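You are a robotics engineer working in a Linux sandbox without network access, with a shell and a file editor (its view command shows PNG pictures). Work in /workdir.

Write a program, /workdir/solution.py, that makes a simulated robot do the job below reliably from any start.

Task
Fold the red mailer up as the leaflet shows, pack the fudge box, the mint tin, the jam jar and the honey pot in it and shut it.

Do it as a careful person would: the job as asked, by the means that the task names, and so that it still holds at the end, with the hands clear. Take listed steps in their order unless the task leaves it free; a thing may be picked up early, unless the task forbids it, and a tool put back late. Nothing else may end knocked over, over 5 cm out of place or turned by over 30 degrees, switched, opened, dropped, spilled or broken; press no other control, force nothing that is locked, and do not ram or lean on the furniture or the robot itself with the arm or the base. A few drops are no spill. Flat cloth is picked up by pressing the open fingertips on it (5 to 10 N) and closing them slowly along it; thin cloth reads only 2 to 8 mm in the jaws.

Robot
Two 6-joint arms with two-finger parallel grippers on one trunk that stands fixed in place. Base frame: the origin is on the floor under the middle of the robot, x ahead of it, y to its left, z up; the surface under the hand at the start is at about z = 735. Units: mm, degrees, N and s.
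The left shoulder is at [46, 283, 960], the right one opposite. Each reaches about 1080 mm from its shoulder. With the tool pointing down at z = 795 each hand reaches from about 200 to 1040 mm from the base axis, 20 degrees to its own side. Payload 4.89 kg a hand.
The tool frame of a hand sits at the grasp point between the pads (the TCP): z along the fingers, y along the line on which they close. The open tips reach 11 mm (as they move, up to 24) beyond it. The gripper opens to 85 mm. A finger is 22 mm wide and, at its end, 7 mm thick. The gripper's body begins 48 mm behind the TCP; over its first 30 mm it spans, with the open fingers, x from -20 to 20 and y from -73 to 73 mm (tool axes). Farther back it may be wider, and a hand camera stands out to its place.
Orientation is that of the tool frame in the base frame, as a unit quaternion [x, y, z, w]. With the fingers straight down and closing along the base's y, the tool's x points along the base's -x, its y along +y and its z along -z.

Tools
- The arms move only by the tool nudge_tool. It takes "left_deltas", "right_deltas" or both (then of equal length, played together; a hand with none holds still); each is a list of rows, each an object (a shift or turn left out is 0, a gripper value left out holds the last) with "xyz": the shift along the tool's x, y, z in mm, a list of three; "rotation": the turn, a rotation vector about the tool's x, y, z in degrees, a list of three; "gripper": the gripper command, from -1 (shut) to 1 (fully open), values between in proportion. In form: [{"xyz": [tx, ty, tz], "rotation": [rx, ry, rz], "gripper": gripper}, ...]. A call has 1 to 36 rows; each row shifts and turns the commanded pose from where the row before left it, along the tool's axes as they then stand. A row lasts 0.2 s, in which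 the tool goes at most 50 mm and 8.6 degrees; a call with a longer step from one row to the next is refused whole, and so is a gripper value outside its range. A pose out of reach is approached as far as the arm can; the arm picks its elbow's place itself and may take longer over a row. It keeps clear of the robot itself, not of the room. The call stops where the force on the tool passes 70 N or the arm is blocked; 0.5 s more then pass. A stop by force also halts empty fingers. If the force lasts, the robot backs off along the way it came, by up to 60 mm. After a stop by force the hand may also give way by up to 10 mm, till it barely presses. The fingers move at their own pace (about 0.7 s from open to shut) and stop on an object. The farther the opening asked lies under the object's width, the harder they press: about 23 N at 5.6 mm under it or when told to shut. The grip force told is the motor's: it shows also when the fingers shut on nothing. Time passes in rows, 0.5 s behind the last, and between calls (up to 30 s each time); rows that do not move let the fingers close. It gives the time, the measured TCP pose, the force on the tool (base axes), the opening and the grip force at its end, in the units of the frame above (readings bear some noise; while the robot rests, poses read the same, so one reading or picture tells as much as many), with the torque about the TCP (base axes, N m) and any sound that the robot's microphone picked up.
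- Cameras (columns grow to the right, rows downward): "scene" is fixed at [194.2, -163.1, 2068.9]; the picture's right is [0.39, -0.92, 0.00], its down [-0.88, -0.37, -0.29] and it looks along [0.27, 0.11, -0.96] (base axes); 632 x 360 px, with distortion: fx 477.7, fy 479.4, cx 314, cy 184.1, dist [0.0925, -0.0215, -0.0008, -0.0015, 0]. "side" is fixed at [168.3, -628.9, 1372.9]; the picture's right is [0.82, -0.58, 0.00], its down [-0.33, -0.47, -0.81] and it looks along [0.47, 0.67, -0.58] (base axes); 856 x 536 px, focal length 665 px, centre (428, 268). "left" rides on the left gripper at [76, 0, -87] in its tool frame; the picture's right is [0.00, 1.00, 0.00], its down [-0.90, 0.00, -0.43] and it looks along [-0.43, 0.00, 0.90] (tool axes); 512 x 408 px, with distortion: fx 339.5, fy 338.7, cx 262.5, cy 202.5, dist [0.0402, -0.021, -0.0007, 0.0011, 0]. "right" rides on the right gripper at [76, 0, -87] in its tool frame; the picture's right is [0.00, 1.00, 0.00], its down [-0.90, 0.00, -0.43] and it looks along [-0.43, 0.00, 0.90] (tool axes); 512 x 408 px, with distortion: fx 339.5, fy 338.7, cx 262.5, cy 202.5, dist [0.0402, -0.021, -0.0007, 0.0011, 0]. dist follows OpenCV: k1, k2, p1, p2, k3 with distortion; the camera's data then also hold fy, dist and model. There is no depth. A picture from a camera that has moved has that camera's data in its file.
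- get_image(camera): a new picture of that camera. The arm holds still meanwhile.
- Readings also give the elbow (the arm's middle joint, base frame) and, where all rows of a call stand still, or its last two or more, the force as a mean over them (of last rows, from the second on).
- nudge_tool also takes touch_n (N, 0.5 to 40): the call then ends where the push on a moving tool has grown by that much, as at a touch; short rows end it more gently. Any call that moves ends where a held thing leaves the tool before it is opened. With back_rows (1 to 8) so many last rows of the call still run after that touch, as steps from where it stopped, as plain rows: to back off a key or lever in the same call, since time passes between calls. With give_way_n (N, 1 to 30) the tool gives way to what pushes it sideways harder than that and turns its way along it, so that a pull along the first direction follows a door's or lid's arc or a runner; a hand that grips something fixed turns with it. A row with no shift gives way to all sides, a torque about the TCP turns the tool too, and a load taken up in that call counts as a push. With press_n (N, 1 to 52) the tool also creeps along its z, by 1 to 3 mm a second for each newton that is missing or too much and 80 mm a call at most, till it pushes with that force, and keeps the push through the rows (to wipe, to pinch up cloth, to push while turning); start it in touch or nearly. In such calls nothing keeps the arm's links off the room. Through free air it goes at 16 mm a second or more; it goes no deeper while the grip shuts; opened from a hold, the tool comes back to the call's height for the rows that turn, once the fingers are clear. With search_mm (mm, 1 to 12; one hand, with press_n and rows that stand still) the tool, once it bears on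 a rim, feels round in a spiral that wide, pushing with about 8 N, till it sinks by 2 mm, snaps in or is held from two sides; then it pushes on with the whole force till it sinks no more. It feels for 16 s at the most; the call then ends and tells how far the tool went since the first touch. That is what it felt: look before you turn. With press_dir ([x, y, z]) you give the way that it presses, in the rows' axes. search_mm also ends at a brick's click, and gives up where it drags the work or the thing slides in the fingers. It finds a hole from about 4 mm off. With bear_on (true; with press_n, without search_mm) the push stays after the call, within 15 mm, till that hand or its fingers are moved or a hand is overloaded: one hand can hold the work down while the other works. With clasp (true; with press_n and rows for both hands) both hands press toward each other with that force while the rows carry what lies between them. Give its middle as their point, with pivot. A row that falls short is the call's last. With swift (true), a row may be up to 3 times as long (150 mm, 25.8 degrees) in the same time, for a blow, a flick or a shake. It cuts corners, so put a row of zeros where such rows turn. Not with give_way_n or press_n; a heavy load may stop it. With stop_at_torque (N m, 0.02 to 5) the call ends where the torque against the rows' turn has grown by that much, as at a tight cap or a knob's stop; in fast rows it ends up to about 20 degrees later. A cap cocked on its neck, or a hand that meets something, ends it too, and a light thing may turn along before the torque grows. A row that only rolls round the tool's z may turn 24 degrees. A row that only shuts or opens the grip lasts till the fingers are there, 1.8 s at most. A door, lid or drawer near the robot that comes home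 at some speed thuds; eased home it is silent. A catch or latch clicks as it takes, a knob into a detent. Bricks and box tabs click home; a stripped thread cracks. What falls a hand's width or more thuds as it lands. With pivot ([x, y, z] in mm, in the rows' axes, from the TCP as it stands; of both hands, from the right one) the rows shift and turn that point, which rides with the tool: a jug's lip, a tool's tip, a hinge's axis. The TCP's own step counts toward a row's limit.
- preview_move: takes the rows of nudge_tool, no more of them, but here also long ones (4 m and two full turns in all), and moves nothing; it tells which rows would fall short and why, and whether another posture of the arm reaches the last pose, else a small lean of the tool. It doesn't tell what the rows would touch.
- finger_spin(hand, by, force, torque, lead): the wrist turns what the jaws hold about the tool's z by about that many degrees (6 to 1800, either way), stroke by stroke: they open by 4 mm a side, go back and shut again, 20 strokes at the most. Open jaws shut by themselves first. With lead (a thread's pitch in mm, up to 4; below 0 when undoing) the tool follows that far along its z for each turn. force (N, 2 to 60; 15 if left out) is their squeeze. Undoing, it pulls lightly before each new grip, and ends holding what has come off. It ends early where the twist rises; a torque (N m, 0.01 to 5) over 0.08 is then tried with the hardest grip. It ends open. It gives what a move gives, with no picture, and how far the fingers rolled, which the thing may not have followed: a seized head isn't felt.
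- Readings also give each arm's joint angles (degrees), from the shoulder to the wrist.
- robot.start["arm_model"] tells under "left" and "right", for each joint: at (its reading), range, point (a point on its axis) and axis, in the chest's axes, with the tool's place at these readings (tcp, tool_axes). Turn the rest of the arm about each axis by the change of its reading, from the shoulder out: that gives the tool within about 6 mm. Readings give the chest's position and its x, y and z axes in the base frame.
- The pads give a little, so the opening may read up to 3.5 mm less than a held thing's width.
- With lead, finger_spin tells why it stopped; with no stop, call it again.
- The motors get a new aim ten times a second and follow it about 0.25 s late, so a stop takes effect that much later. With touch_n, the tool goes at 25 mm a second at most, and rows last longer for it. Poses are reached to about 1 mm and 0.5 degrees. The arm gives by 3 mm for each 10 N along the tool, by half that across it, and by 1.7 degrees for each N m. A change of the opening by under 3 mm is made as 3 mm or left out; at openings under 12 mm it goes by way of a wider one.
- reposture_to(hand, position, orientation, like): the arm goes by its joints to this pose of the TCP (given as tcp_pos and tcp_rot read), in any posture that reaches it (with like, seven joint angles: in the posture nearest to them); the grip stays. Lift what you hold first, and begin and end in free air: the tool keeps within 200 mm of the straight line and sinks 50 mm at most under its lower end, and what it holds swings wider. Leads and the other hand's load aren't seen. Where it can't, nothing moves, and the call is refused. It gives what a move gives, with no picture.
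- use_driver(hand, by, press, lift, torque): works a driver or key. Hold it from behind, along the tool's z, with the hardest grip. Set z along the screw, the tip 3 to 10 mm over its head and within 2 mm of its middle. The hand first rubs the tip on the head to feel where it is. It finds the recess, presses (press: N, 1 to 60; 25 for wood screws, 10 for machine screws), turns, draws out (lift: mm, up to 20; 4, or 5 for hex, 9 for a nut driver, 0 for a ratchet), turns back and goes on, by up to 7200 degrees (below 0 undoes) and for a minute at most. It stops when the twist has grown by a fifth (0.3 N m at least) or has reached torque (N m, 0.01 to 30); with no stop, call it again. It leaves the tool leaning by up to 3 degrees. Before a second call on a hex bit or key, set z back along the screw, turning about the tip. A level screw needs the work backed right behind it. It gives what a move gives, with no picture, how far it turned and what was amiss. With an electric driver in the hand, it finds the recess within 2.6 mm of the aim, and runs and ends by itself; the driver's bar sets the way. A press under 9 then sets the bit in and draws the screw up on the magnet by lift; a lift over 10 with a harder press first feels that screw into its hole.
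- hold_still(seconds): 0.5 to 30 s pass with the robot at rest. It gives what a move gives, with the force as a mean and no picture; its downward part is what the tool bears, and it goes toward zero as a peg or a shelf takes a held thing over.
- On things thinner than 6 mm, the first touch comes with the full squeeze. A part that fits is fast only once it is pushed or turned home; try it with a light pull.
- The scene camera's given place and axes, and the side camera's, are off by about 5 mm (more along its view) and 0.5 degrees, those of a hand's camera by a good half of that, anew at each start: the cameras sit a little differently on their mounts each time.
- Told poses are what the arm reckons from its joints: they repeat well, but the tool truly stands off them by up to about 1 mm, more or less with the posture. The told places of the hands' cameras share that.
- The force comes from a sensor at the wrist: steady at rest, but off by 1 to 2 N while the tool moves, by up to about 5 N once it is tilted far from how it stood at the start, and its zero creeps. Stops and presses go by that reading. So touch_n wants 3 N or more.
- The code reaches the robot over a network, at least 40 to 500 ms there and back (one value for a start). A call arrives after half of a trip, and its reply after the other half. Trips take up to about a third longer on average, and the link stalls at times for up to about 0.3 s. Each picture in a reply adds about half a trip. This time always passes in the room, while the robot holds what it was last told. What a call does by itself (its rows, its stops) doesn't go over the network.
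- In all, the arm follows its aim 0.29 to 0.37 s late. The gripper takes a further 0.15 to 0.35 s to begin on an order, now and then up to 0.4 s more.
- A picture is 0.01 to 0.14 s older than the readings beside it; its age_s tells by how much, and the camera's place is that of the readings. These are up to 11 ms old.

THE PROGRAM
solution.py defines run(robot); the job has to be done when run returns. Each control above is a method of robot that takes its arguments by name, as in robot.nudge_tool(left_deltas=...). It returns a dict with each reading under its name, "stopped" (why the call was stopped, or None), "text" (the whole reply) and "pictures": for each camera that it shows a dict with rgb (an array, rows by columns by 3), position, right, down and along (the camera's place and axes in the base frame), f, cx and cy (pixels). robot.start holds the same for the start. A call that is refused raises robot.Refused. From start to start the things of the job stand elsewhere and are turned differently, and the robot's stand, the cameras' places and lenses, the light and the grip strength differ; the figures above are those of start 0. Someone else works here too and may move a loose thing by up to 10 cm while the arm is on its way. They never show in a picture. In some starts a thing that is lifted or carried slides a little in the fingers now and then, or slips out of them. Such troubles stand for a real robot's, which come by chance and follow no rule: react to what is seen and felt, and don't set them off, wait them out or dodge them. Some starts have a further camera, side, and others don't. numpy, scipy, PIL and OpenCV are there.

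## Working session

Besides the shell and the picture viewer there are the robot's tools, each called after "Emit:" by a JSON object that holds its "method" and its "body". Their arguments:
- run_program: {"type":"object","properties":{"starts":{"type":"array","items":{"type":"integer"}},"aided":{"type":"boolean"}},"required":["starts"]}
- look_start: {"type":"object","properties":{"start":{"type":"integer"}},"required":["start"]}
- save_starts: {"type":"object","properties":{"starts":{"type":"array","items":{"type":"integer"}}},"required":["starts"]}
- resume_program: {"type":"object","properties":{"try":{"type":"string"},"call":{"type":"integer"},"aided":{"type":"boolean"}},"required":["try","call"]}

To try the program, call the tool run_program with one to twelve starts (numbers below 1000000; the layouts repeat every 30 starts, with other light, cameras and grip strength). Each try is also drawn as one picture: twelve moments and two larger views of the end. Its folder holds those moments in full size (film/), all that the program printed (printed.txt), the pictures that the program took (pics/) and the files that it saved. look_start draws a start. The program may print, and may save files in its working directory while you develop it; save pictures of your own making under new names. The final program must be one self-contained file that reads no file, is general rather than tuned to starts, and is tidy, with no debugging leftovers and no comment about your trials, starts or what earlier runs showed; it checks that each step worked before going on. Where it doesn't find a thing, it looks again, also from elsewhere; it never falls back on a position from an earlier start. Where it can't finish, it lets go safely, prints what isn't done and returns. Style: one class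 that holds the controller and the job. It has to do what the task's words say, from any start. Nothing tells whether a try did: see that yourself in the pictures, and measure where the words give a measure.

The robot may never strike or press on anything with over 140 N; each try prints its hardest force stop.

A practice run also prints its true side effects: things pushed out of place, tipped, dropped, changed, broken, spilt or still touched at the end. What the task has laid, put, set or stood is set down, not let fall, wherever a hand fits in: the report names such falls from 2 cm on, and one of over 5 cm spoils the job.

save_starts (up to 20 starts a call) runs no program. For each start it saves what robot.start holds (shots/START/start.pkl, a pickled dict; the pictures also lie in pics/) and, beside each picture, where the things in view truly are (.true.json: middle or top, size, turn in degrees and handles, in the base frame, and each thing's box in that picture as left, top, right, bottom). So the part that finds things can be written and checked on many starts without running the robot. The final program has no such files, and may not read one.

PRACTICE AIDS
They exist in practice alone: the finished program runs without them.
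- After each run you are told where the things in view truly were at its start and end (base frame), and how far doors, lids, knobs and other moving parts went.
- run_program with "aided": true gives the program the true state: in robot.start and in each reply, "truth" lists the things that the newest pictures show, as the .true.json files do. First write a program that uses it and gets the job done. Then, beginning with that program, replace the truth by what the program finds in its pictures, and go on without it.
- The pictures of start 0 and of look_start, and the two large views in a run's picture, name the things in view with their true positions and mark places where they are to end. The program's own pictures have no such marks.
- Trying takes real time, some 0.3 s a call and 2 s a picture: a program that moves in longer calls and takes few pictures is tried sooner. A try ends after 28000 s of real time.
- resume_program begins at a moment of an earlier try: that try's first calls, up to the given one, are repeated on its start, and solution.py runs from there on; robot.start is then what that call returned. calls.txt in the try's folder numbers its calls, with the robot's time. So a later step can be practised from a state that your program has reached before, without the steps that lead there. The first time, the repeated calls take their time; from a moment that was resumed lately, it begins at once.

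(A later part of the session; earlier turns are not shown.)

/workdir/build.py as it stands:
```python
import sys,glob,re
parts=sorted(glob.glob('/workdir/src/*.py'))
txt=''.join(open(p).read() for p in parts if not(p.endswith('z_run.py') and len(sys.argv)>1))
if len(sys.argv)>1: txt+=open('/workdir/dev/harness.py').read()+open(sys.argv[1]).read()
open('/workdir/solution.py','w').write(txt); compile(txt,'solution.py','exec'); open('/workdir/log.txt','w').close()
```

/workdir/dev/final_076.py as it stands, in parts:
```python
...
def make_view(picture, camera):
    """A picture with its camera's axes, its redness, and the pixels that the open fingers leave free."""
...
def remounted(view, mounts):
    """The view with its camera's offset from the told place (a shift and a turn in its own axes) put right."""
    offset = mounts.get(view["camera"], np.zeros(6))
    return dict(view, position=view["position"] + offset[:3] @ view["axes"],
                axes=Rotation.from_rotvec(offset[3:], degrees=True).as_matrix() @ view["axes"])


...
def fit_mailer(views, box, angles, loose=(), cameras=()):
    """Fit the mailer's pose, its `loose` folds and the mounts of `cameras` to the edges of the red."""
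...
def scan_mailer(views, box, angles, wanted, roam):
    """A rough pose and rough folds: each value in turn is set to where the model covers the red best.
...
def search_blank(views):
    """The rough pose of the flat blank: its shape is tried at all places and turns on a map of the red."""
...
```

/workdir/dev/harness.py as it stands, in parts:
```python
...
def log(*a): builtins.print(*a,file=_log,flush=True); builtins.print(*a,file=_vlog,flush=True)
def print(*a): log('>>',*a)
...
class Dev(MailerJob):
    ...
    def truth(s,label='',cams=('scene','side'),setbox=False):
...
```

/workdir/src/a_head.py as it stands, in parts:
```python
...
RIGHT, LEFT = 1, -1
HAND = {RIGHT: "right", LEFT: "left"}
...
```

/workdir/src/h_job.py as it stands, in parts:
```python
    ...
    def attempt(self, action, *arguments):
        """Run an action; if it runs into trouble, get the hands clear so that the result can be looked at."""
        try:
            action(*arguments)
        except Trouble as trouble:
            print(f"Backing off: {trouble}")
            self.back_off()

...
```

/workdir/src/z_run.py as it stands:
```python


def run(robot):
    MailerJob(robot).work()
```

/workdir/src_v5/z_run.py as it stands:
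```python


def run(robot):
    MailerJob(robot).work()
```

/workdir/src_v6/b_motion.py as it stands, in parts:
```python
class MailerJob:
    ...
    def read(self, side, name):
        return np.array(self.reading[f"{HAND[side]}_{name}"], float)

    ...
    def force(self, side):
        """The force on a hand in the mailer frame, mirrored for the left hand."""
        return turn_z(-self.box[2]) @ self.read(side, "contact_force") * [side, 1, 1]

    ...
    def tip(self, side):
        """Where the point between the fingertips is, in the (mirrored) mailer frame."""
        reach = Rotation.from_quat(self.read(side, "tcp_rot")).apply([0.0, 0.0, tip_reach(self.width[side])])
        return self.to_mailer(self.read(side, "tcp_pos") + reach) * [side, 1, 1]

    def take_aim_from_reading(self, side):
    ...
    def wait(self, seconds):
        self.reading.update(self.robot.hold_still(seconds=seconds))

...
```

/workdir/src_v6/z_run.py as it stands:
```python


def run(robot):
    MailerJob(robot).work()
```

```bash
cd /workdir && cat dev/state.py; for f in x12 x13 x14 x15; do echo "--- $f"; cat dev/$f.py; done; sed -n 1,16p src/e_fold.py; sed -n 46,200p src/e_fold.py; cat runs/076_start188/pics/347_right.json | head -c 900
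```

```text
"""state.py run_start time : python text that restores the job's state as of the first look at or after that robot time"""
import pickle,sys,numpy as np
S=pickle.load(open(f'runs/{sys.argv[1]}/shots.pkl','rb')); s=[s for s in S if s['t']>=float(sys.argv[2])][0]
print(f"    j.box=np.array({s['box'].round(2).tolist()}); j.angles={ {k:round(float(v),1) for k,v in s['angles'].items()} }")
print(f"    j.mounts={{k:np.array(v) for k,v in { {k:v.round(3).tolist() for k,v in s['mounts'].items()} }.items()}}")
--- x12
exec_src=None
def state145(j):
    j.box=np.array([495.06, -72.74, -93.58]); j.angles={'base': 0.0, 'front': 89.8, 'back': 88.3, 'lid': 0.8, 'tuck': 3.1, ('front ear', 1): 85.8, ('front ear', -1): 84.9, ('back ear', 1): 92.8, ('back ear', -1): 93.5, ('wing', 1): 91.8, ('wing', -1): 92.1, ('outer', 1): 89.0, ('outer', -1): 88.5, ('top', 1): 94.4, ('top', -1): 95.7, ('inner', 1): 91.2, ('inner', -1): 90.6}
    j.mounts={k:np.array(v) for k,v in {'right': [-1.137, -0.355, 0.063, 0.149, -0.39, 0.168], 'left': [2.448, -0.161, -3.131, -0.061, -0.491, 0.239]}.items()}
def where(j,label):
    keep=j.box.copy(); j.quiet=True; j.truth(label,cams=('scene',)); j.box=keep
def experiment(j):
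    state145(j); j.both=True; j.verbose=True
    j.rest(); where(j,'before')
    for x,lean,w,f in ((102,24,60,32),(102,30,30,32),(102,24,40,32),(102,24,30,32)):
        log('--- variant',x,lean,w,f)
        j.hold(RIGHT,x,-8,(lean,0),90,w,force=f,top=59.0)
        for _ in range(2): j.wait(4.0); j.move({LEFT:j.pause(LEFT,1)})
        if (lean,w)!=(24,30): j.let_go(RIGHT)
    m=j.move
    def chunks(paths,**k):
        (d,p),=paths.items()
        if len(p)<8: return m(paths,**k)
        for i in range(0,len(p),4): r=m({d:p[i:i+4]},**k)
        return r
    j.move=chunks
    j.crease_tuck(LEFT); where(j,'creased')
    j.tuck_in(LEFT); where(j,'tucked')
--- x13
def state145(j):
    j.box=np.array([495.06, -72.74, -93.58]); j.angles={'base': 0.0, 'front': 89.8, 'back': 88.3, 'lid': 0.8, 'tuck': 3.1, ('front ear', 1): 85.8, ('front ear', -1): 84.9, ('back ear', 1): 92.8, ('back ear', -1): 93.5, ('wing', 1): 91.8, ('wing', -1): 92.1, ('outer', 1): 89.0, ('outer', -1): 88.5, ('top', 1): 94.4, ('top', -1): 95.7, ('inner', 1): 91.2, ('inner', -1): 90.6}
    j.mounts={k:np.array(v) for k,v in {'right': [-1.137, -0.355, 0.063, 0.149, -0.39, 0.168], 'left': [2.448, -0.161, -3.131, -0.061, -0.491, 0.239]}.items()}
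def where(j,label):
    keep=j.box.copy(); j.quiet=True; j.truth(label,cams=('scene',)); j.box=keep
def experiment(j):
    state145(j); j.both=True; j.verbose=True
    t=j.tuck_in; n=[0]
    def bad(side):
        n[0]+=1; keep=j.box.copy()
        if n[0]==1: j.box[0]-=8
        t(side); j.box=keep; where(j,'tucked')
    j.tuck_in=bad
    j.achieve({"lid": (85, 125), "tuck": (75, 105)}, j.shut_lid, tries=6, tilt=55.0)
    where(j,'end')
--- x14
def state120(j):
    j.box=np.array([495.89, -16.03, -89.72]); j.angles={'base': 0.0, 'front': 88.7, 'back': 85.4, 'lid': 0.6, 'tuck': 3.5, ('front ear', 1): 92.9, ('front ear', -1): 94.9, ('back ear', 1): 95.1, ('back ear', -1): 94.0, ('wing', 1): 0.0, ('wing', -1): 0.0, ('outer', 1): 0.0, ('outer', -1): 0.0, ('top', 1): 0.0, ('top', -1): 0.0, ('inner', 1): 0.0, ('inner', -1): 0.0}
    j.mounts={k:np.array(v) for k,v in {'right': [0.342, 1.576, 0.807, 0.311, -0.057, 0.178], 'left': [-0.37, 2.507, -4.253, 0.222, -0.49, -0.111]}.items()}
def where(j,label,cams=('scene','side')):
    keep=j.box.copy(); j.quiet=True; j.truth(label,cams=cams); j.box=keep
def experiment(j):
    state120(j); j.both=False; j.verbose=True
    j.aim[RIGHT][5]=90; j.aim[LEFT][5]=0
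    where(j,'start')
    j.back_off(); where(j,'backed')
    side=LEFT
    rolled = {("outer", side): (80, 100), ("top", side): (65, 115), ("inner", side): (65, 115)}
    j.inspect(rolled)
    m=j.move
    def traced(paths,**k):
        r=m(paths,**k)
        if inspect.stack()[1].function in('roll_side','stand_side','prop_back_wall'): where(j,'  ',('side','left'))
        return r
    j.move=traced
    j.attempt(j.fold_side,side); where(j,'end')
--- x15
def state120(j):
    j.box=np.array([495.89, -16.03, -89.72]); j.angles={'base': 0.0, 'front': 88.7, 'back': 85.4, 'lid': 0.6, 'tuck': 3.5, ('front ear', 1): 92.9, ('front ear', -1): 94.9, ('back ear', 1): 95.1, ('back ear', -1): 94.0, ('wing', 1): 0.0, ('wing', -1): 0.0, ('outer', 1): 0.0, ('outer', -1): 0.0, ('top', 1): 0.0, ('top', -1): 0.0, ('inner', 1): 0.0, ('inner', -1): 0.0}
    j.mounts={k:np.array(v) for k,v in {'right': [0.342, 1.576, 0.807, 0.311, -0.057, 0.178], 'left': [-0.37, 2.507, -4.253, 0.222, -0.49, -0.111]}.items()}
def where(j,label,cams=('scene','side')):
    keep=j.box.copy(); j.quiet=True; j.truth(label,cams=cams); j.box=keep

def experiment(j):
    state120(j); j.both=False; j.verbose=True
    j.aim[RIGHT][5]=90; j.aim[LEFT][5]=0
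    real=j.seat_tabs; n={LEFT:0,RIGHT:0}
    def partial(side):
        n[side]+=1
        if n[side]>1: return real(side)
        j.move({side: [j.at(side, (93.0, 14, 28), (0, -38), 0, 15)]}, step=6.0, turn=4.0)
        j.move({side: [j.at(side, (94.3, 14, 16), (0, -38), 0, 14)] * 3}, step=4.0)
        j.move({side: [j.shifted(side, (0, 0, -5), 14)] * 5}); where(j,'abort',('side',))
        raise Trouble('injected')
    j.seat_tabs=partial
    j.attempt(j.seat_tabs,LEFT)
    j.inspect({("outer", LEFT): (80, 100), ("top", LEFT): (65, 115), ("inner", LEFT): (65, 115)})
    j.fold_side_walls(); where(j,'end')

    # ---------------------------------------------------------------- folding

    def hold(self, side, x, y, lean=(30, 0), yaw=90.0, width=70.0, force=22.0, top=CARD):
        """Pin the mailer down with two spread fingertips, the hand leaning away from the work."""
        touch = top + 11.0 * sind(np.hypot(*lean))
        self.free_move({side: [self.at(side, (x, y - short, touch + height), lean, yaw, width)
                               for short, height in ((28, 90), (0, 35), (0, 12), (0, 3))]})
        self.press({side: self.pause(side, 6)}, force, bear_on=True)

    def hold_side_strip(self, side):
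        self.hold(side, 195, -5, (30, 0), 90, 70, force=30)

    def hold_base(self, side):
        self.hold(side, 28, -5, (28, 0), 90, 24, force=32)

    def touch_down(self, side):
        """Set the fingertips lightly on the table just below them."""
        free = self.force(side)[2]
        for push in (4.0, 4.5, 5.5, 7.0, 9.0):
            self.press({side: self.pause(side, 5)}, max(push + free, 1.0))
            if self.force(side)[2] > free + 2.5:
                return
        raise Trouble("the fingers did not meet the table")

    def raise_edge(self, side, edge, facing, radius, angle, overhang=0.0):
        """Push the shut fingertips against a flat flap's outer edge and swing it up by friction.

        Where the edge overhangs the table, the fingertips reach that far below it.
        """
        outward = np.array([cosd(facing), sind(facing), 0.0])
        self.free_move({side: [self.against(side, edge, facing, *spot)
                               for spot in ((7 if overhang else -25, 85), (7, 30), (7, 12), (7, 3 - overhang))]})
        if not overhang:
            self.touch_down(side)
        self.move({side: [self.shifted(side, -4 * outward + [0, 0, 0.5])]})
        while self.force(side) @ outward < 10.5:
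            if (self.tip(side)[:2] - edge) @ outward[:2] < FINGER - 10:
                raise Trouble("the fingers found no edge to push on")
            self.press({side: self.pause(side, 6)}, 13.0, -outward)
        start = self.tip(side) - FINGER * outward
        angles = np.linspace(0, angle, 14)
        radii = radius - np.interp(angles, [0, 15, 45], [0, 0.5, 3.5])
        arc = [self.against(side, start, facing, part * cosd(turn) - radius, part * sind(turn))
               for turn, part in zip(angles, radii)]
        self.move({side: arc[1:] + arc[-1:] * (1 if overhang else 10)})
        if not overhang:
            self.free_move({side: arc[::-2][:3] + [self.against(side, start, facing, 0, 0.75 * radius),
                                                   self.against(side, start, facing, -15, radius + 10)]})

    def crease(self, side, path, depth):
        """Push a wall over along a path and bear down on it, so that it springs back to upright."""
        self.move({side: path + [path[-1] - np.eye(10)[2] * depth * part for part in (0.3, 0.6, 1, 1, 1)]})
        self.wait(6.0)
        self.move({side: path[:-4:-1]})

    def lift_lid(self):
        """Raise the tuck flap and carry the straight lid up by it, so that only the back wall's crease bends."""
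        def carry(angle, width=0.0, up=0.0):
            lean = np.interp(angle, [60, 120], [0, 8])
            radius = 182.5 + np.interp(angle, [0, 30], [0, 0.7])
            point = (55, HALF_DEPTH + radius * cosd(angle) - 24 * sind(lean),
                     CARD / 2 + radius * sind(angle) + 24 * cosd(lean) + up)
            return np.r_[self.at(RIGHT, point, (6, -lean), 90)[:9], width]

        self.hold(LEFT, 32, 175, (35, 0), 90, 76, force=42)
        if self.angles["tuck"] < 30.0:
            self.raise_edge(RIGHT, (45, 301), 90, 57, 72)
        self.free_move({RIGHT: [self.at(RIGHT, (55, 264, height), (6, 0), 90, 70) for height in (70, 70, 70, 70, 14)]})
        self.move({RIGHT: [carry(0, 70)] * 2 + [carry(0, 30)] * 2 + [carry(0)] * 5}, step=10.0)
        if self.read(RIGHT, "grip_width") < 1.2:
            raise Trouble("the fingers missed the tuck flap")
        self.lift_off(LEFT)
        self.hold_side_strip(LEFT)
        self.move({RIGHT: [carry(angle) for angle in [*range(3, 31, 4), *range(35, 121, 5)]]}, carrying=True)
        self.move({RIGHT: [carry(angle) for angle in range(112, 71, -8)]}, carrying=True)
        self.free_move({RIGHT: [carry(72, 50)] * 3 + [carry(72, 50, 55)]})

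    def fold_back_wall(self):
        """Lift the lid, then push it over from behind till it lies on the base."""
        def push(angle, overlap=30.0):
            lean = np.interp(overlap, [30, 190], [20, 6])
            return self.pushing(RIGHT, (30, HALF_DEPTH), 90, angle, 239.5, overlap, lean)

        if self.angles["back"] < 45.0:
            self.lift_lid()
        else:
            self.hold_side_strip(LEFT)
        self.move({RIGHT: [self.at(RIGHT, point, (6, lean), 90)
                           for point, lean in (((55, 195, 255), 0), ((40, 240, 195), 12), ((30, 250, 130), 12))]})
        path = [push(angle) for angle in range(48, 121, 6)] + [push(124, overlap) for overlap in range(30, 191, 20)]
        self.move({RIGHT: path})
        self.crease(RIGHT, [push(angle, 190) for angle in (131, 138, 145, 152)], 12.0)
        self.free_move({RIGHT: path[:4:-1]})
        self.free_move({RIGHT: [self.shifted(RIGHT, (0, 10, 50)), self.at(RIGHT, (220, 60, 270), (10, 0), 90)]})
        self.let_go(LEFT)

    def pull_to_edge(self):
        """Where the flat front wall has come to lie short of the table's edge, drag the mailer back by its base."""
        for _ in range(3):
            if self.to_base([24.0, -125.0, 0.0])[0] < self.edge - 7.0:
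                return
            distance = self.work_place()[0] - self.box[0]
            self.hold(LEFT, 28, -10, (28, 0), 90, 62)
            self.press({LEFT: [self.shifted(LEFT, (0, distance, 0))]}, 22.0, step=6.0)
            self.box[:2] = self.to_base([0.0, distance, 0.0])[:2]
            self.let_go(LEFT)
            self.inspect({})
            self.rest()
        raise Trouble("the mailer could not be drawn back to the table's edge")

    def fold_front_wall(self):
        """Lift the wall by its overhanging edge, then push it over till it lies on the base."""
        def push(angle):
            return self.pushing(RIGHT, (24, -HALF_DEPTH), -90, angle, WALL, np.interp(angle, [60, 120], [18, 12]),
                                np.interp(angle, [30, 90], [0, 6]))

        self.rest()
        if self.angles["front"] < 20.0:
            self.pull_to_edge()
            self.hold(LEFT, 28, -10, (28, 0), 90, 62, force=42)
            self.free_move({RIGHT: [self.at(RIGHT, (150, -120, 110), (0, 0), 90)]})
            self.raise_edge(RIGHT, (24, -125), -90, WALL, 62, overhang=18.0)
            self.free_move({RIGHT: [push(angle) for angle in (54, 42, 28)]})
            self.lift_off(LEFT)
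        else:
            self.free_move({RIGHT: [push(20) + np.eye(10)[2] * height for height in (90, 0)]})
        self.hold_side_strip(LEFT)
        self.crease(RIGHT, [push(angle) for angle in range(35, 148, 8)], 20.0)
        self.free_move({RIGHT: [push(angle) for angle in range(140, 79, -12)]})
        self.free_move({RIGHT: [self.shifted(RIGHT, (0, -5, 50)), self.rest_pose(RIGHT)]})
        self.let_go(LEFT)

    def push_back(self):
        """Where the mailer lies too near the robot for the leaning hands, push it away by its front wall."""
        distance = self.box_distance() - self.box[0]
        if distance > 30.0:
            def behind(y, z):
                return self.at(RIGHT, (0, y - HALF_DEPTH - 14.0, z), (0, -8), 0, 85)

            self.free_move({RIGHT: [self.rest_pose(RIGHT), behind(-25, 100), behind(-25, 10)]})
            self.free_move({RIGHT: [behind(distance, 10)]}, step=10.0)
            self.free_move({RIGHT: [behind(distance - 20, 10), behind(distance - 25, 100)]})
            self.box[:2] = self.to_base([0.0, distance, 0.0])[:2]
            self.free_move({RIGHT: [self.rest_pose(RIGHT)]})
            self.inspect({})

    def fold_ears(self, side):
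        self.rest()
        self.hold_base(-side)
        for end, ear in ((1, "back ear"), (-1, "front ear")):
            if self.angles[ear, side] < 70.0:
                self.fold_ear(side, end)
        if side == LEFT:
            self.straighten_front_wall(side)
        self.free_move({side: [self.shifted(side, (20, 0, 10)), self.rest_pose(side)]})
        self.let_go(-side)

    def fold_ear(self, side, end):
        """Sweep the shut fingertips round the crease of the front (end = -1) or back (end = 1) ear.

        The fingers sink as they go, so that their drag keeps the wall upright.
        """
        def behind(turn, gap=0.0, out=0.0, up=0.0):
            off = CARD / 2 + FINGER * abs(sind(turn)) + 11.0 * abs(cosd(turn)) + gap
            point = (95.0 + 42.0 * cosd(turn) + off * sind(turn) + out,
                     end * (HALF_DEPTH + 1.5 - 42.0 * sind(turn) + off * cosd(turn)),
                     np.interp(turn, [0, 80, 168], [24, 26, 10]) + up)
            lean = (np.interp(turn, [20, 120], [45, 15]), np.interp(turn, [0, 90], [0, -18])) if end > 0 else (15, 0)
            return self.at(side, point, lean)

{"position": [478.7, -290.6, 1179.5], "right": [-1.0, 0.0009, -0.0021], "down": [-0.0005, 0.8334, 0.5526], "along": [0.0022, 0.5526, -0.8334], "f": 339.5, "cx": 262.5, "cy": 202.5, "fy": 338.7, "dist": [0.0402, -0.021, -0.0007, 0.0011, 0], "model": "radial", "age_s": 0.03}
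```

```bash
cd /workdir && cat src/d_look.py; cat src/f_pack.py
```

```text
    # ---------------------------------------------------------------- looking

    def looking(self, spot, yaw, tilt, distance):
        """A hand whose camera sees a spot on the table from `distance`, `tilt` off the vertical, past its fingers."""
        lean = turn_z(yaw)[:2, :2] @ [SIGHT - tilt, 0.0]
        offset = HAND_CAMERA + distance * np.array([-sind(SIGHT), 0.0, cosd(SIGHT)])
        return self.waypoint(np.r_[spot, TABLE] - attitude(lean, yaw) @ offset, lean, yaw, 85, (0, 0, 0))

    def look(self, paths):
        """Run the hands through their waypoints and take a picture with each."""
        with suppress(OutOfReach):
            self.free_move({side: path + path[-1:] for side, path in paths.items()})
        return [remounted(make_view(self.robot.get_image(camera=HAND[side])["pictures"][HAND[side]], HAND[side]),
                          self.mounts) for side in paths]

    def overview(self, side, x=480.0):
        return self.looking((x, -side * 345.0), 0, np.interp(x, [480, 720], [10, 20]), 520)

    def survey(self):
        """Views of the far and the near half of the table."""
        return [view for x in (720.0, 480.0) for view in self.look({side: [self.overview(side, x)] for side in HAND})]

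    def find_things(self):
        """Find the blank, learn from it how the hand cameras sit, then find the table's limits and the treats."""
        for _ in range(3):
            views = self.survey()
            self.box = fit_mailer(views, search_blank(views), self.angles).box
            middle = self.to_base(BLANK_MIDDLE)[:2]
            for side in HAND:
                for yaw, tilt, distance, aside in CALIBRATION_VIEWS:
                    views += self.look({side: [self.looking(middle - [0, side * aside], side * yaw, tilt, distance)]})
                self.free_move({side: [self.overview(side)]})
            fit = fit_mailer(views, self.box, self.angles, cameras=list(HAND.values()))
            if fit.confirmed.sum() > 600 and np.all(fit.confirmed > 0.7 * fit.expected - 10):
                break
        else:
            raise Trouble("the flat mailer was not found")
        self.box, self.mounts = fit.box, fit.mounts
        views = [remounted(view, self.mounts) for view in views]
        self.edge = find_table_edge(views[2:4])
        self.end, self.leaflet = find_table_end(views[:4], self.edge), find_leaflet(views[:4], self.edge)
        self.note_treats(views)
        for name in TREATS:
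            if name not in self.spots:
                self.seek(name)

    def sightings(self, views, name):
        """The places on the table at which the views show a treat."""
        return [place for view in views for place in find_treat(view, name)
                if self.edge + 20.0 < place[0] < self.leaflet + 60.0 and place[1] < self.end - 20.0]

    def note_treats(self, views):
        """Note each treat at the place on which most views agree; from afar one jar may pass for the other."""
        seen = [(name, place) for name in TREATS for place in self.sightings(views, name)]

        def votes(name, place):
            return sum(1.0 if other == name else 0.4 * (TREATS[other].label == TREATS[name].label)
                       for other, near in seen if np.hypot(*(near - place)[:2]) < 15.0)

        candidates = [(name, place) for name in TREATS for _, place in seen]
        for name, place in sorted(candidates, key=lambda candidate: -votes(*candidate)):
            if name not in self.spots and votes(name, place) and self.is_vacant(place):
                self.spots[name] = place

    def is_vacant(self, place):
        return all(np.hypot(*(place - spot)[:2]) > 25.0 for spot in self.spots.values())

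    def follow_treats(self, views):
        """Where the views show a treat at a new place, seek it and its like from close by."""
        moved = {TREATS[name].label for name in TREATS if any(map(self.is_vacant, self.sightings(views, name)))}
        for name in TREATS:
            if TREATS[name].label in moved:
                self.seek(name)

    def side_of(self, spot):
        return LEFT if spot[1] > self.box[1] else RIGHT

    def seek(self, name):
        """See a treat from close by: at its last place, else round about it, else anywhere on the table."""
        last = [self.spots[name][:2]] if name in self.spots else []
        sides = sorted(HAND, key=lambda side: side * sum(spot[1] for spot in last))
        stations = [(spot, distance) for spot in last for distance in (290, 440)] + [
            ((self.edge + x, min(-side * y, self.end - 200.0)), 440)
            for side in sides for x, y in ((120, 430), (330, 430), (300, 240), (100, 240))]
        for _ in range(16):
            spot, distance = stations.pop(0)
            side = self.side_of(spot)
            # Near its own shoulder or the wall, the hand looks from the middle of the table.
            turn = max(np.interp(arm_span(side, spot) - distance / 2, [270, 330], [90, 0]),
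                       np.interp(self.end - spot[1], [130, 180], [75, 0]))
            pose = self.looking(spot, -side * turn, 26, distance)
            places = self.sightings(self.look({side: [self.raised(side, 130.0), pose]}), name)
            if places:
                place = min(places, key=lambda place: np.hypot(*(place[:2] - spot)))
                if distance < 300 and np.hypot(*(place[:2] - spot)) < 60.0:
                    self.spots[name] = place
                    return
                stations.insert(0, (place[:2], 290))
            if not stations:
                break
        raise Trouble(f"the {name} was not found")

    def side_views(self, middle, tilt=25.0):
        """The mailer, seen by each hand from its own side of a point on it."""
        middle, distance = self.to_base(middle)[:2], 490.0 * cosd(tilt - 25.0)
        return self.look({side: [self.looking(middle - [0, side * 70.0], side * 90, tilt, distance)] for side in HAND})

    def find_blank(self):
        """Measure the flat blank's pose; where it is not as expected, search the table for it."""
        for _ in range(3):
            views = self.side_views(BLANK_MIDDLE)
            fit = fit_mailer(views, self.box, self.angles)
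            if fit.confirmed.sum() > max(0.8 * fit.expected.sum(), 150):
                self.box = fit.box
                return views
            self.box = search_blank(self.survey())
        raise Trouble("the flat mailer was lost from sight")

    def inspect(self, wanted, tilt=25.0):
        """Measure the mailer's pose and folds; `wanted` gives the range for each fold that was just worked on."""
        views = self.side_views([0.0, -15.0, 0.0], tilt)
        wanted = {**{wall: (self.angles[wall],) * 2 for wall in ("back", "front")}, **wanted}
        loose = [name for name in PANELS if name in wanted or abs(self.angles[name]) > 1.0]
        fits = []
        for roam in (18.0, 120.0):
            fits.append(fit_mailer(views, *scan_mailer(views, self.box, self.angles, wanted, roam), loose))
            if fits[-1].confirmed.sum() > 0.8 * fits[-1].expected.sum():
                break
        fit = max(fits, key=lambda fit: fit.confirmed.sum())
        if fit.confirmed.sum() < 0.4 * fit.expected.sum():
            raise Trouble("the mailer was lost from sight")
        self.box, self.angles = fit.box, fit.angles

    # ---------------------------------------------------------------- packing

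    def holding(self, treat, spot, yaw, height, width):
        """The jaws round a treat whose foot is `height` above a spot on the table."""
        lean = turn_z(yaw)[:2, :2] @ [-treat.lean, 0.0]
        point = np.r_[spot[:2], TABLE + height + treat.grip + 7.0 * cosd(treat.lean)]
        return self.waypoint(point, lean, yaw, width, (0.0, 0.0, tip_reach(treat.width) - 7.0))

    def holds(self, side, treat):
        return abs(self.read(side, "grip_width") - treat.width + 1.5) < 5.5

    def grasp_yaw(self, name, treat):
        """The yaw that keeps the hand clear of other treats, the mailer, the arm's own shoulder and the wall."""
        spot = self.spots[name]
        side = self.side_of(spot)
        card = place_points(OUTLINE[:, :3], OUTLINE_PANEL, self.box, self.angles)
        neighbours = np.reshape([other[:2] for key, other in self.spots.items() if key != name], (-1, 2))

        def room(yaw):
            pose = np.r_[spot[:2], yaw]
            fingers = placed([(0, 48), (0, -48)], pose)
            body = placed([(0, 70), (0, -70), (-85, 0), (-130 * sind(treat.lean) - 85, 0)], pose)
            wrist = placed((-265.0 * sind(treat.lean), 0), pose)
            return min(0.0, gap(fingers, neighbours) - 70.0, gap(body, card[card[:, 2] > TABLE + 20.0, :2]) - 35.0,
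                       arm_span(side, wrist) - 375.0, 3.0 * (self.end - wrist[1] - 150.0))

        yaws = wrap(spot[2] + np.array([-90.0, 90.0])) if name == "fudge box" else np.arange(-120.0, 121.0, 15.0)
        return max((yaw for yaw in yaws if abs(yaw) < 140.0), key=lambda yaw: room(yaw) - 0.05 * abs(yaw + side * 5.0))

    def pick(self, name, treat):
        """Take a treat off the table, after a last look from just above it; returns the hand and its yaw."""
        for _ in range(5):
            self.seek(name)
            spot, yaw = self.spots[name], self.grasp_yaw(name, treat)
            side = self.side_of(spot)
            view, = self.look({side: [self.holding(treat, spot, yaw, height, 85) for height in (110, 50)]})
            if not any(np.hypot(*(place - spot)[:2]) < 5.0 for place in find_treat(view, name)):
                continue
            self.move({side: [self.holding(treat, spot, yaw, 34, 85)]})
            if not self.move({side: [self.holding(treat, spot, yaw, 0, 85)]}, touch_n=8.0):
                self.move({side: [self.holding(treat, spot, yaw, 0, 0)] * 3})
                lift = [self.holding(treat, spot, yaw, height, 0) for height in (6, 15)]
                if not self.move({side: lift}, carrying=True) and self.holds(side, treat):
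                    return side, yaw
            self.free_move({side: [self.shifted(side, (0, 0, 0), 85)] * 4 + [self.holding(treat, spot, yaw, 60, 85)]})
        raise Trouble(f"the {name} could not be picked up")

    def set_down(self, side, treat, spot, yaw, floor):
        """Lower a treat till it stands, open the fingers a little and lift them off it."""
        self.move({side: [self.holding(treat, spot, yaw, floor - 1.5, 0)]}, step=5.0, carrying=True, touch_n=5.0)
        self.free_move({side: [self.shifted(side, (0, 0, 0), treat.width + 8)] * 2})
        self.free_move({side: [self.holding(treat, spot, yaw, height, treat.width + 8) for height in (20, 45, 75)]})

    def carry(self, name, treat, side, stops, floor):
        """Carry a treat through (spot, yaw, height) stops and set it down; notes where it was last in the fingers."""
        try:
            lost = self.move({side: [self.holding(treat, *stop, 0) for stop in stops]}, carrying=True)
            spot, yaw, _ = stops[-1]
        except Trouble:
            lost, spot, yaw = None, self.aim[side][:2], self.aim[side][5]
        if lost or not self.holds(side, treat):
            print(f"The {name} slipped out of the fingers.")
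            spot = self.aim[side][:2]
            self.free_move({side: [self.shifted(side, (0, 0, 60), treat.width + 8)]})
        else:
            self.set_down(side, treat, spot, yaw, floor)
        self.spots[name] = np.r_[spot, yaw + 90.0]

    def shift_treat(self, name, goal):
        """Move a treat to another spot on the table."""
        treat = TREATS[name]._replace(lean=0.0)
        side, yaw = self.pick(name, treat)
        self.carry(name, treat, side, [(self.spots[name], yaw, 48), (goal, 0, 48), (goal, 0, 48), (goal, 0, 15)], 0.0)
        self.free_move({side: [self.raised(side, 130.0), self.overview(side)]})

    def look_inside(self, side):
        """The points of the box's floor (mailer frame) that something stands on."""
        view, = self.look({side: [self.rest_pose(side)] * bool(abs(self.tip(side)[0]) > 70.0)
                           + [self.at(side, (30, -30, 170), (0, -10), 0, 85), self.looking(self.box[:2], 0, 12, 380)]})
        self.free_move({side: [self.at(side, (210, -20, 280), (0, 0), 0, 85), self.rest_pose(side)]})
        fit = fit_mailer([view], self.box, self.angles, ["front", "back", "lid", "tuck"])
        if fit.confirmed.sum() < 0.5 * fit.expected.sum() or np.abs(fit.box - self.box).max() > 9.0:
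            self.inspect({})
        points = grid(np.arange(-84.0, 85.0), np.arange(-52.0, 53.0), 24.0) - [0.0, 0.0, TABLE]
        pixels = project(view, points @ turn_z(self.box[2]).T + self.to_base(np.zeros(3)))
        covered = np.uint8(sample(view["red"], pixels) < 0)
        return points[cv2.morphologyEx(covered, cv2.MORPH_OPEN, np.ones((9, 9))) > 0, :2]

    def free_place(self, name, covered):
        """The treat with its own place in the box or, where another has come to lie there, the nearest free one."""
        def cost(treat):
            x, y = np.abs(covered - treat.place).T
            return (np.sum(np.hypot(x, y) < treat.width / 2) + 0.2 * np.sum((x < treat.width / 2 + 10.0) & (y < 11.0))
                    + 5.0 * np.hypot(*np.subtract(treat.place, own.place)))

        own = TREATS[name]
        shifts = np.linspace(-1.0, 1.0, 31) * (66.0 - own.width / 2)
        others = [own._replace(place=(x, y), lean=lean) for x in shifts for y, lean in ((-25.0, 0.0), (30.0, 20.0))]
        return min([own] + others, key=cost)

    def put_in(self, name, treat):
        """Carry a treat round the front of the open lid and set it down at its place in the box."""
        side, yaw = self.pick(name, treat)
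        start, along = self.to_mailer(np.r_[self.spots[name][:2], 0.0]), self.box[2] + 90.0
        out, gate, wall, inside, place = placed([(side * max(side * start[0], 230.0), start[1]), (side * 230.0, -15.0),
                                                 (side * 190.0, -15.0), (treat.place[0], -15.0), treat.place], self.box)
        stops = [(self.spots[name], yaw, 48), (out, yaw, 48), (gate, along, 48), (wall, along, 88), (inside, along, 88)]
        self.carry(name, treat, side, stops + [(place, along, height) for height in (70, 70, 45, CARD + 20)], CARD)

    def pack(self):
        """Pack the treats one by one; each counts as packed once more of the box's floor is seen to be covered."""
        covered = np.zeros((0, 2))
        for name in TREATS:
            for _ in range(4):
                side, before = self.side_of(self.spots[name]), len(covered)
                self.attempt(self.put_in, name, self.free_place(name, covered))
                covered = self.look_inside(side)
                if len(covered) > before + 400:
                    del self.spots[name]
                    break
            else:
                raise Trouble(f"the {name} could not be put in the box")
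```

```bash
cd /workdir && cat > dev/st188.py <<'EOF'
import sys,json,glob,numpy as np
from PIL import Image
sys.path.insert(0,'dev')
import final_076 as S
np.set_printoptions(suppress=True,precision=1,linewidth=200)
run=sys.argv[1]
def load(f):
    j=json.load(open(f[:-4]+'.json')); j={k:(np.array(v) if isinstance(v,list) else v) for k,v in j.items()}
    j['rgb']=np.array(Image.open(f).convert('RGB')); return S.make_view(j,f[:-4].split('_')[-1])
fs=sorted(f for f in glob.glob(f'runs/{run}/pics/*.png') if f.endswith(('left.png','right.png')))
print([f.split('/')[-1] for f in fs[:16]])
fs2=[f for f in fs if not f.split('/')[-1].startswith('000')]
V=[load(f) for f in fs2[:12]]
A=dict.fromkeys(S.PANELS,0.0)
box=S.fit_mailer(V[:4],S.search_blank(V[:4]),A).box
fit=S.fit_mailer(V,box,A,cameras=['right','left']); print(fit.box,{k:v.round(3).tolist() for k,v in fit.mounts.items()})
ang=dict(A,front=89,back=88,lid=1.1,tuck=3)
for s in (1,-1):
    for k in ('front ear','back ear','outer','top','inner'): ang[k,s]=90.
box=np.array(eval(sys.argv[2]),float)
for a,b in zip(sys.argv[3::2],sys.argv[4::2]):
    V=[S.remounted(load(f'runs/{run}/pics/{n}.png'),fit.mounts) for n in (a,b)]
    wanted={'back':(ang['back'],)*2,'front':(ang['front'],)*2,'lid':(-20,30),('wing',1):(-30,100),('wing',-1):(-30,100)}
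    loose=[n for n in S.PANELS if n!='base']
    f=S.fit_mailer(V,*S.scan_mailer(V,box,ang,wanted,60.),loose); box,ang=f.box,f.angles
    print(a,f.box.round(2).tolist(),f.confirmed,f.expected,{k:round(float(v),1) for k,v in f.angles.items()})
EOF
python3 dev/st188.py 076_start188 "[485,-35,-90]" 347_right 348_left 360_right 361_left 373_right 374_left
```

```text
['000_left.png', '000_right.png', '002_right.png', '003_left.png', '005_right.png', '006_left.png', '009_right.png', '011_right.png', '014_right.png', '016_right.png', '020_left.png', '023_left.png', '025_left.png', '028_left.png', '032_left.png', '034_left.png']
[634.4 -86.6 -23.2] {'right': [0.18, -0.869, 0.608, -0.055, -0.063, 0.261], 'left': [0.331, -1.054, -1.106, 0.178, -0.19, 0.037]}
347_right [494.25, -13.59, -90.53] [206 199] [211 201] {'base': 0.0, 'front': 89.7, 'back': 89.0, 'lid': 2.1, 'tuck': 3.1, ('front ear', 1): 85.8, ('front ear', -1): 86.0, ('back ear', 1): 90.0, ('back ear', -1): 89.7, ('wing', 1): 1.2, ('wing', -1): -0.7, ('outer', 1): 89.3, ('outer', -1): 89.0, ('top', 1): 93.9, ('top', -1): 91.0, ('inner', 1): 91.9, ('inner', -1): 90.0}
360_right [461.91, -28.87, -103.68] [258 224] [267 237] {'base': 0.0, 'front': 89.6, 'back': 90.2, 'lid': 7.8, 'tuck': 5.3, ('front ear', 1): 85.3, ('front ear', -1): 84.7, ('back ear', 1): 89.8, ('back ear', -1): 90.9, ('wing', 1): 2.3, ('wing', -1): -1.9, ('outer', 1): 89.4, ('outer', -1): 88.9, ('top', 1): 94.5, ('top', -1): 91.0, ('inner', 1): 91.3, ('inner', -1): 90.0}
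373_right [466.12, -30.93, -103.73] [225 203] [264 245] {'base': 0.0, 'front': 86.1, 'back': 93.1, 'lid': -0.8, 'tuck': 5.7, ('front ear', 1): 84.9, ('front ear', -1): 83.1, ('back ear', 1): 89.6, ('back ear', -1): 91.4, ('wing', 1): 94.9, ('wing', -1): -4.0, ('outer', 1): 89.1, ('outer', -1): 88.6, ('top', 1): 95.2, ('top', -1): 91.8, ('inner', 1): 90.4, ('inner', -1): 90.0}
```

```bash
cd /workdir && cat > dev/x16.py <<'EOF'
def state188(j):
    j.box=np.array([494.25, -13.59, -90.53]); j.angles={'base': 0.0, 'front': 89.7, 'back': 89.0, 'lid': 2.1, 'tuck': 3.1, ('front ear', 1): 85.8, ('front ear', -1): 86.0, ('back ear', 1): 90.0, ('back ear', -1): 89.7, ('wing', 1): 0.0, ('wing', -1): 0.0, ('outer', 1): 89.3, ('outer', -1): 89.0, ('top', 1): 93.9, ('top', -1): 91.0, ('inner', 1): 91.9, ('inner', -1): 90.0}
    j.mounts={k:np.array(v) for k,v in {'right': [0.18, -0.869, 0.608, -0.055, -0.063, 0.261], 'left': [0.331, -1.054, -1.106, 0.178, -0.19, 0.037]}.items()}
def where(j,label,cams=('scene',)):
    keep=j.box.copy(); j.quiet=True; j.truth(label,cams=cams); j.box=keep
def experiment(j):
    state188(j); j.both=True; j.verbose=True
    j.aim[RIGHT][5]=90; j.aim[LEFT][5]=-90
    for s in HAND: j.take_aim_from_reading(s)
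    where(j,'start')
    m=j.move
    def traced(paths,**k):
        r=m(paths,**k); where(j,'  '); return r
    j.move=traced
    j.attempt(j.fold_wing,RIGHT); where(j,'end')
EOF
python3 build.py dev/x16.py
```

```text
(no output)
```

Emit:
{"method": "resume_program", "body": {"try": "076_start188", "call": 302, "aided": true}}

```text
start 188: the program ran to its end; ended at 704 s after 18 calls; force stops 0; side effects: none; picture: runs/077_start188/film.png
truly, at the start (base frame, mm): red mailer middle [634.0, -87.0, 736.0], turned -23.0 degrees; fudge box middle [446.0, -455.0, 746.0], turned 163.0 degrees; red mailer inside top [636.0, -84.0, 738.0], turned -23.0 degrees; mint tin middle [758.0, -289.0, 747.0], turned -76.0 degrees; jam jar middle [659.0, 313.0, 753.0], turned -14.0 degrees; honey pot middle [509.0, 289.0, 753.0], turned -89.0 degrees; red mailer left lid wing middle [606.0, 127.0, 736.0], turned to 0.0 degrees (shut 90.0, open 0.0); red mailer right front ear middle [711.0, -220.0, 736.0], turned to -0.0 degrees (shut 90.0, open 0.0); red mailer left back ear middle [558.0, 45.0, 736.0], turned to 0.0 degrees (shut 90.0, open 0.0); red mailer front wall middle [598.0, -172.0, 736.0], turned to 0.0 degrees (shut 90.0, open 0.0); red mailer left wall top middle [483.0, -22.0, 736.0], turned to 0.0 degrees (shut 90.0, open 0.0); red mailer left inner wall middle [451.0, -9.0, 736.0], turned to 0.0 degrees (shut 90.0, open 0.0); red mailer left outer wall middle [515.0, -36.0, 736.0], turned to 0.0 degrees (shut 90.0, open 0.0); red mailer lid middle [707.0, 82.0, 736.0], turned to -0.0 degrees (shut 90.0, open 0.0); red mailer back wall middle [671.0, -2.0, 736.0], turned to -0.0 degrees (shut 90.0, open 0.0); red mailer right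 outer wall middle [754.0, -138.0, 736.0], turned to 0.0 degrees (shut 90.0, open 0.0)
truly, at the end (base frame, mm): red mailer middle [495.0, -14.0, 736.0], turned -91.0 degrees; fudge box middle [468.0, -30.0, 749.0], turned 89.0 degrees; red mailer inside top [499.0, -14.0, 738.0], turned -91.0 degrees; mint tin middle [523.0, 11.0, 750.0], turned -81.0 degrees; jam jar middle [524.0, -48.0, 756.0], turned -14.0 degrees; honey pot middle [472.0, 31.0, 756.0], turned -90.0 degrees; red mailer left lid wing middle [561.0, 95.0, 860.0], turned to -1.4 degrees (shut 90.0, open 0.0); red mailer right lid wing middle [535.0, -101.0, 861.0], turned to 92.9 degrees (shut 90.0, open 0.0); red mailer right wall top middle [493.0, -109.0, 800.0], turned to 87.8 degrees (shut 90.0, open 0.0); red mailer left wall top middle [496.0, 81.0, 800.0], turned to 84.7 degrees (shut 90.0, open 0.0); red mailer right outer wall middle [493.0, -113.0, 768.0], turned to 89.6 degrees (shut 90.0, open 0.0); red mailer left outer wall middle [496.0, 84.0, 768.0], turned to 89.6 degrees (shut 90.0, open 0.0); red mailer right inner wall middle [494.0, -106.0, 769.0], turned to 91.6 degrees (shut 90.0, open 0.0); red mailer right front ear middle [459.0, -109.0, 767.0], turned to 89.7 degrees (shut 90.0, open 0.0); red mailer left inner wall middle [496.0, 77.0, 769.0], turned to 94.7 degrees (shut 90.0, open 0.0); red mailer left front ear middle [462.0, 81.0, 767.0], turned to 90.0 degrees (shut 90.0, open 0.0)
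truly, parts that move: red mailer left lid wing turns from 90 (shut) to 0 (open) degrees: 0 at the start, -1.5 to 0.8 on the way, -1.4 at the end; red mailer right front ear turns from 90 (shut) to 0 (open) degrees: -0 at the start, -34.7 to 168.8 on the way, 89.7 at the end; red mailer left back ear turns from 90 (shut) to 0 (open) degrees: 0 at the start, -47 to 164.7 on the way, 89.9 at the end; red mailer front wall turns from 90 (shut) to 0 (open) degrees: 0 at the start, 0 to 150.3 on the way, 89.5 at the end; red mailer left wall top turns from 90 (shut) to 0 (open) degrees: 0 at the start, -0.6 to 86.3 on the way, 84.7 at the end; red mailer left inner wall turns from 90 (shut) to 0 (open) degrees: 0 at the start, 0 to 139.2 on the way, 94.7 at the end; red mailer left outer wall turns from 90 (shut) to 0 (open) degrees: 0 at the start, -0.9 to 90.6 on the way, 89.6 at the end; red mailer lid turns from 90 (shut) to 0 (open) degrees: -0 at the start, -3 to 6.6 on the way, -1.3 at the end
```

```bash
cd /workdir && cp dev/final_076.py solution.py; cat runs/077_start188/mylog.txt | cut -c1-250; sed -n 300,330p runs/077_start188/calls.txt; ls runs/076_start188/pics | sed -n '95,125p' | tr '\n' ' '
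```

```text
----------- 17:15:09
== start [494.0, -14.0, 736.0] -91.0 tilt 0 lI=94 lO=90 lT=85 rI=92 rO=90 rT=88 TUCK=4
t675.6 R tip[210.4 -10.6 149.8] e[0.3 -0.6 -0.2] F[0.2 0.5 0.3] w40.5 L tip[209.9 -9.8 150.3] e[-0.  0.3 0.2] F[0.6 -0.2 -0.9] w40.5 
==    [494.0, -14.0, 736.0] -91.0 tilt 0 lFE=90 lI=94 lO=90 lT=85 rFE=90 rI=92 rO=90 rT=88
t678.8 R tip[210.2 -10.1 149.6] e[0.1 -0.1 -0.4] F[0.4 0.4 0.3] w40.5 L tip[101.7 -8.5 67.4] e[-0.3 -0.4 0.4] F[0.1 -0.9 -1.2] w32.3 
==    [494.0, -14.0, 736.0] -91.0 tilt 0 BW=90 FW=89 lBE=90 lFE=90 lI=94 lO=90 lT=85
t681.0 R tip[210.1 -10.6 149.9] e[0.1 -0.7 -0.2] F[0.8 0.9 0.7] w40.5 L tip[102.1 -7.5 62.7] e[-0. 0. 0.] F[0.2 -6.1 31.1] w31.6 
==    [494.0, -14.0, 736.0] -91.0 tilt 0 BW=90 FW=89 lBE=90 lFE=90 lI=94 lO=90 lT=85
t685.5 R tip[114.9 103.3 117.4] e[1. -0.2 -0.5] F[-0.5 0.8 -0.4] w0.0 L tip[102.2 -7.3 62.6] e[0.1 0.2 -0.1] F[0.5 -5.7 31.7] w31.6 
==    [494.0, -14.0, 736.0] -91.0 tilt 0 FW=89 lBE=90 lFE=90 lI=94 lO=90 lT=85 rBE=90 rT=88
t690.6 R tip[52.8 40.7 117.8] e[0.9 -0.8 -0.2] F[1.6 -0.5 0.1] w0.0 L tip[102.3 -7.  62.1] e[0.2 0.5 -0.6] F[0.9 -4.3 30.6] w31.6 
==    [494.0, -14.0, 736.0] -91.0 tilt 0 lBE=90 lFE=90 lI=94 lO=90 lT=85 LID=-3 rW=160 rT=88 TUCK=4
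t699.2 R tip[210.7 -10.2 149.4] e[0.8 -0.3 -0.6] F[-0.1 1.  0. ] w40.1 L tip[102.3 -6.9 62. ] e[0.2 0.5 -0.7] F[2.5 -3. 31.7] w31.6 
==    [495.0, -14.0, 736.0] -91.0 tilt 0 BW=89 FW=90 lBE=90 lFE=90 lI=94 lO=90 lT=85 rW=93
t703.8 R tip[210.2 -9.4 149.2] e[0.3 0.5 -0.8] F[-0.1 0.7 0.2] w40.1 L tip[210.3 -10.1 150.2] e[0.4 -0.1 0.1] F[0.8 0.1 -0.8] w40.5 
==    [495.0, -14.0, 736.0] -91.0 tilt 0 lFE=90 lI=95 lO=90 lT=85 rFE=90 rI=92 rW=93 rO=90 rT=88
== end [495.0, -14.0, 736.0] -91.0 tilt 0 lFE=90 lI=95 lO=90 lT=85 rFE=90 rI=92 rW=93 rO=90 rT=88
real 51 robot 704
300 673.0 s nudge_tool
301 673.1 s get_image
302 673.3 s get_image
303 673.5 s get_image
304 675.6 s nudge_tool
305 675.8 s get_image
306 678.8 s nudge_tool
307 679.0 s get_image
308 681.0 s nudge_tool
309 681.2 s get_image
310 685.5 s nudge_tool
311 685.7 s get_image
312 690.6 s nudge_tool
313 690.7 s get_image
314 695.4 s hold_still
315 699.2 s nudge_tool
316 699.4 s get_image
317 701.2 s nudge_tool
318 703.8 s nudge_tool
319 703.9 s get_image
320 704.1 s get_image
286_right.json 286_right.png 296_right.json 296_right.png 300_right.json 300_right.png 302_right.json 302_right.png 312_right.json 312_right.png 315_left.json 315_left.png 317_left.json 317_left.png 328_left.json 328_left.png 331_left.json 331_left.png 333_left.json 333_left.png 344_left.json 344_left.png 347_right.json 347_right.png 348_left.json 348_left.png 360_right.json 360_right.png 361_left.json 361_left.png 373_right.json 
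```

```bash
cd /workdir && cat > dev/x17.py <<'EOF'
def state188(j):
    j.box=np.array([494.25, -13.59, -90.53])
def where(j,label,cams=('scene',)):
    keep=j.box.copy(); j.quiet=True; j.truth(label,cams=cams); j.box=keep
def show(j):
    for side in HAND: log(HAND[side],'t',j.reading['t'],'tip',j.tip(side),'F',j.force(side),'w',j.read(side,'grip_width'),'aim',j.aim[side],'q',j.read(side,'joint angles'))
def experiment(j):
    state188(j); j.both=True; j.verbose=True
    log(j.robot.start.get('text',''), j.robot.start.get('stopped'))
    show(j)
    where(j,'start',('scene','left','right'))
    for _ in range(4):
        j.wait(1.0); show(j); where(j,'  ')
EOF
python3 build.py dev/x17.py
```

```text
(no output)
```

Emit:
{"method": "resume_program", "body": {"try": "076_start188", "call": 305, "aided": true}}

```text
start 188: the program ran to its end; ended at 691 s after 11 calls; force stops 0; side effects: gift box left side is still touched; gift box left roll is still touched; picture: runs/078_start188/film.png
truly, at the start (base frame, mm): red mailer middle [634.0, -87.0, 736.0], turned -23.0 degrees; fudge box middle [446.0, -455.0, 746.0], turned 163.0 degrees; red mailer inside top [636.0, -84.0, 738.0], turned -23.0 degrees; mint tin middle [758.0, -289.0, 747.0], turned -76.0 degrees; jam jar middle [659.0, 313.0, 753.0], turned -14.0 degrees; honey pot middle [509.0, 289.0, 753.0], turned -89.0 degrees; red mailer left lid wing middle [606.0, 127.0, 736.0], turned to 0.0 degrees (shut 90.0, open 0.0); red mailer right front ear middle [711.0, -220.0, 736.0], turned to -0.0 degrees (shut 90.0, open 0.0); red mailer left back ear middle [558.0, 45.0, 736.0], turned to 0.0 degrees (shut 90.0, open 0.0); red mailer front wall middle [598.0, -172.0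, 736.0], turned to 0.0 degrees (shut 90.0, open 0.0); red mailer left wall top middle [483.0, -22.0, 736.0], turned to 0.0 degrees (shut 90.0, open 0.0); red mailer left inner wall middle [451.0, -9.0, 736.0], turned to 0.0 degrees (shut 90.0, open 0.0); red mailer left outer wall middle [515.0, -36.0, 736.0], turned to 0.0 degrees (shut 90.0, open 0.0); red mailer lid middle [707.0, 82.0, 736.0], turned to -0.0 degrees (shut 90.0, open 0.0); red mailer back wall middle [671.0, -2.0, 736.0], turned to -0.0 degrees (shut 90.0, open 0.0); red mailer right outer wall middle [754.0, -138.0, 736.0], turned to 0.0 degrees (shut 90.0, open 0.0)
truly, at the end (base frame, mm): red mailer middle [494.0, -14.0, 736.0], turned -91.0 degrees; fudge box middle [468.0, -30.0, 749.0], turned 89.0 degrees; red mailer inside top [498.0, -14.0, 738.0], turned -91.0 degrees; mint tin middle [523.0, 11.0, 750.0], turned -81.0 degrees; jam jar middle [524.0, -48.0, 756.0], turned -14.0 degrees; honey pot middle [472.0, 31.0, 756.0], turned -90.0 degrees; red mailer left wall top middle [496.0, 80.0, 800.0], turned to 84.8 degrees (shut 90.0, open 0.0); red mailer left outer wall middle [496.0, 84.0, 768.0], turned to 90.4 degrees (shut 90.0, open 0.0); red mailer left inner wall middle [495.0, 77.0, 769.0], turned to 94.5 degrees (shut 90.0, open 0.0); red mailer left front ear middle [461.0, 81.0, 767.0], turned to 90.9 degrees (shut 90.0, open 0.0); red mailer left lid wing middle [557.0, 96.0, 860.0], turned to -1.4 degrees (shut 90.0, open 0.0); red mailer right lid wing middle [554.0, -125.0, 860.0], turned to 0.2 degrees (shut 90.0, open 0.0); red mailer front wall middle [433.0, -13.0, 768.0], turned to 89.4 degrees (shut 90.0, open 0.0); red mailer lid middle [555.0, -15.0, 859.0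], turned to -0.2 degrees (shut 90.0, open 0.0); red mailer back wall middle [556.0, -15.0, 768.0], turned to 90.5 degrees (shut 90.0, open 0.0); red mailer right wall top middle [493.0, -109.0, 800.0], turned to 87.8 degrees (shut 90.0, open 0.0)
truly, parts that move: red mailer left lid wing turns from 90 (shut) to 0 (open) degrees: 0 at the start, -1.4 to 0 on the way, -1.4 at the end; red mailer right front ear turns from 90 (shut) to 0 (open) degrees: -0 at the start, -0 to 89.8 on the way, 89.8 at the end; red mailer left back ear turns from 90 (shut) to 0 (open) degrees: 0 at the start, 0 to 90.9 on the way, 90.9 at the end; red mailer front wall turns from 90 (shut) to 0 (open) degrees: 0 at the start, 0 to 89.4 on the way, 89.4 at the end; red mailer left wall top turns from 90 (shut) to 0 (open) degrees: 0 at the start, 0 to 84.9 on the way, 84.8 at the end; red mailer left inner wall turns from 90 (shut) to 0 (open) degrees: 0 at the start, 0 to 94.5 on the way, 94.5 at the end; red mailer left outer wall turns from 90 (shut) to 0 (open) degrees: 0 at the start, 0 to 90.4 on the way, 90.4 at the end; red mailer lid turns from 90 (shut) to 0 (open) degrees: -0 at the start, -0.3 to -0 on the way, -0.2 at the end
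```

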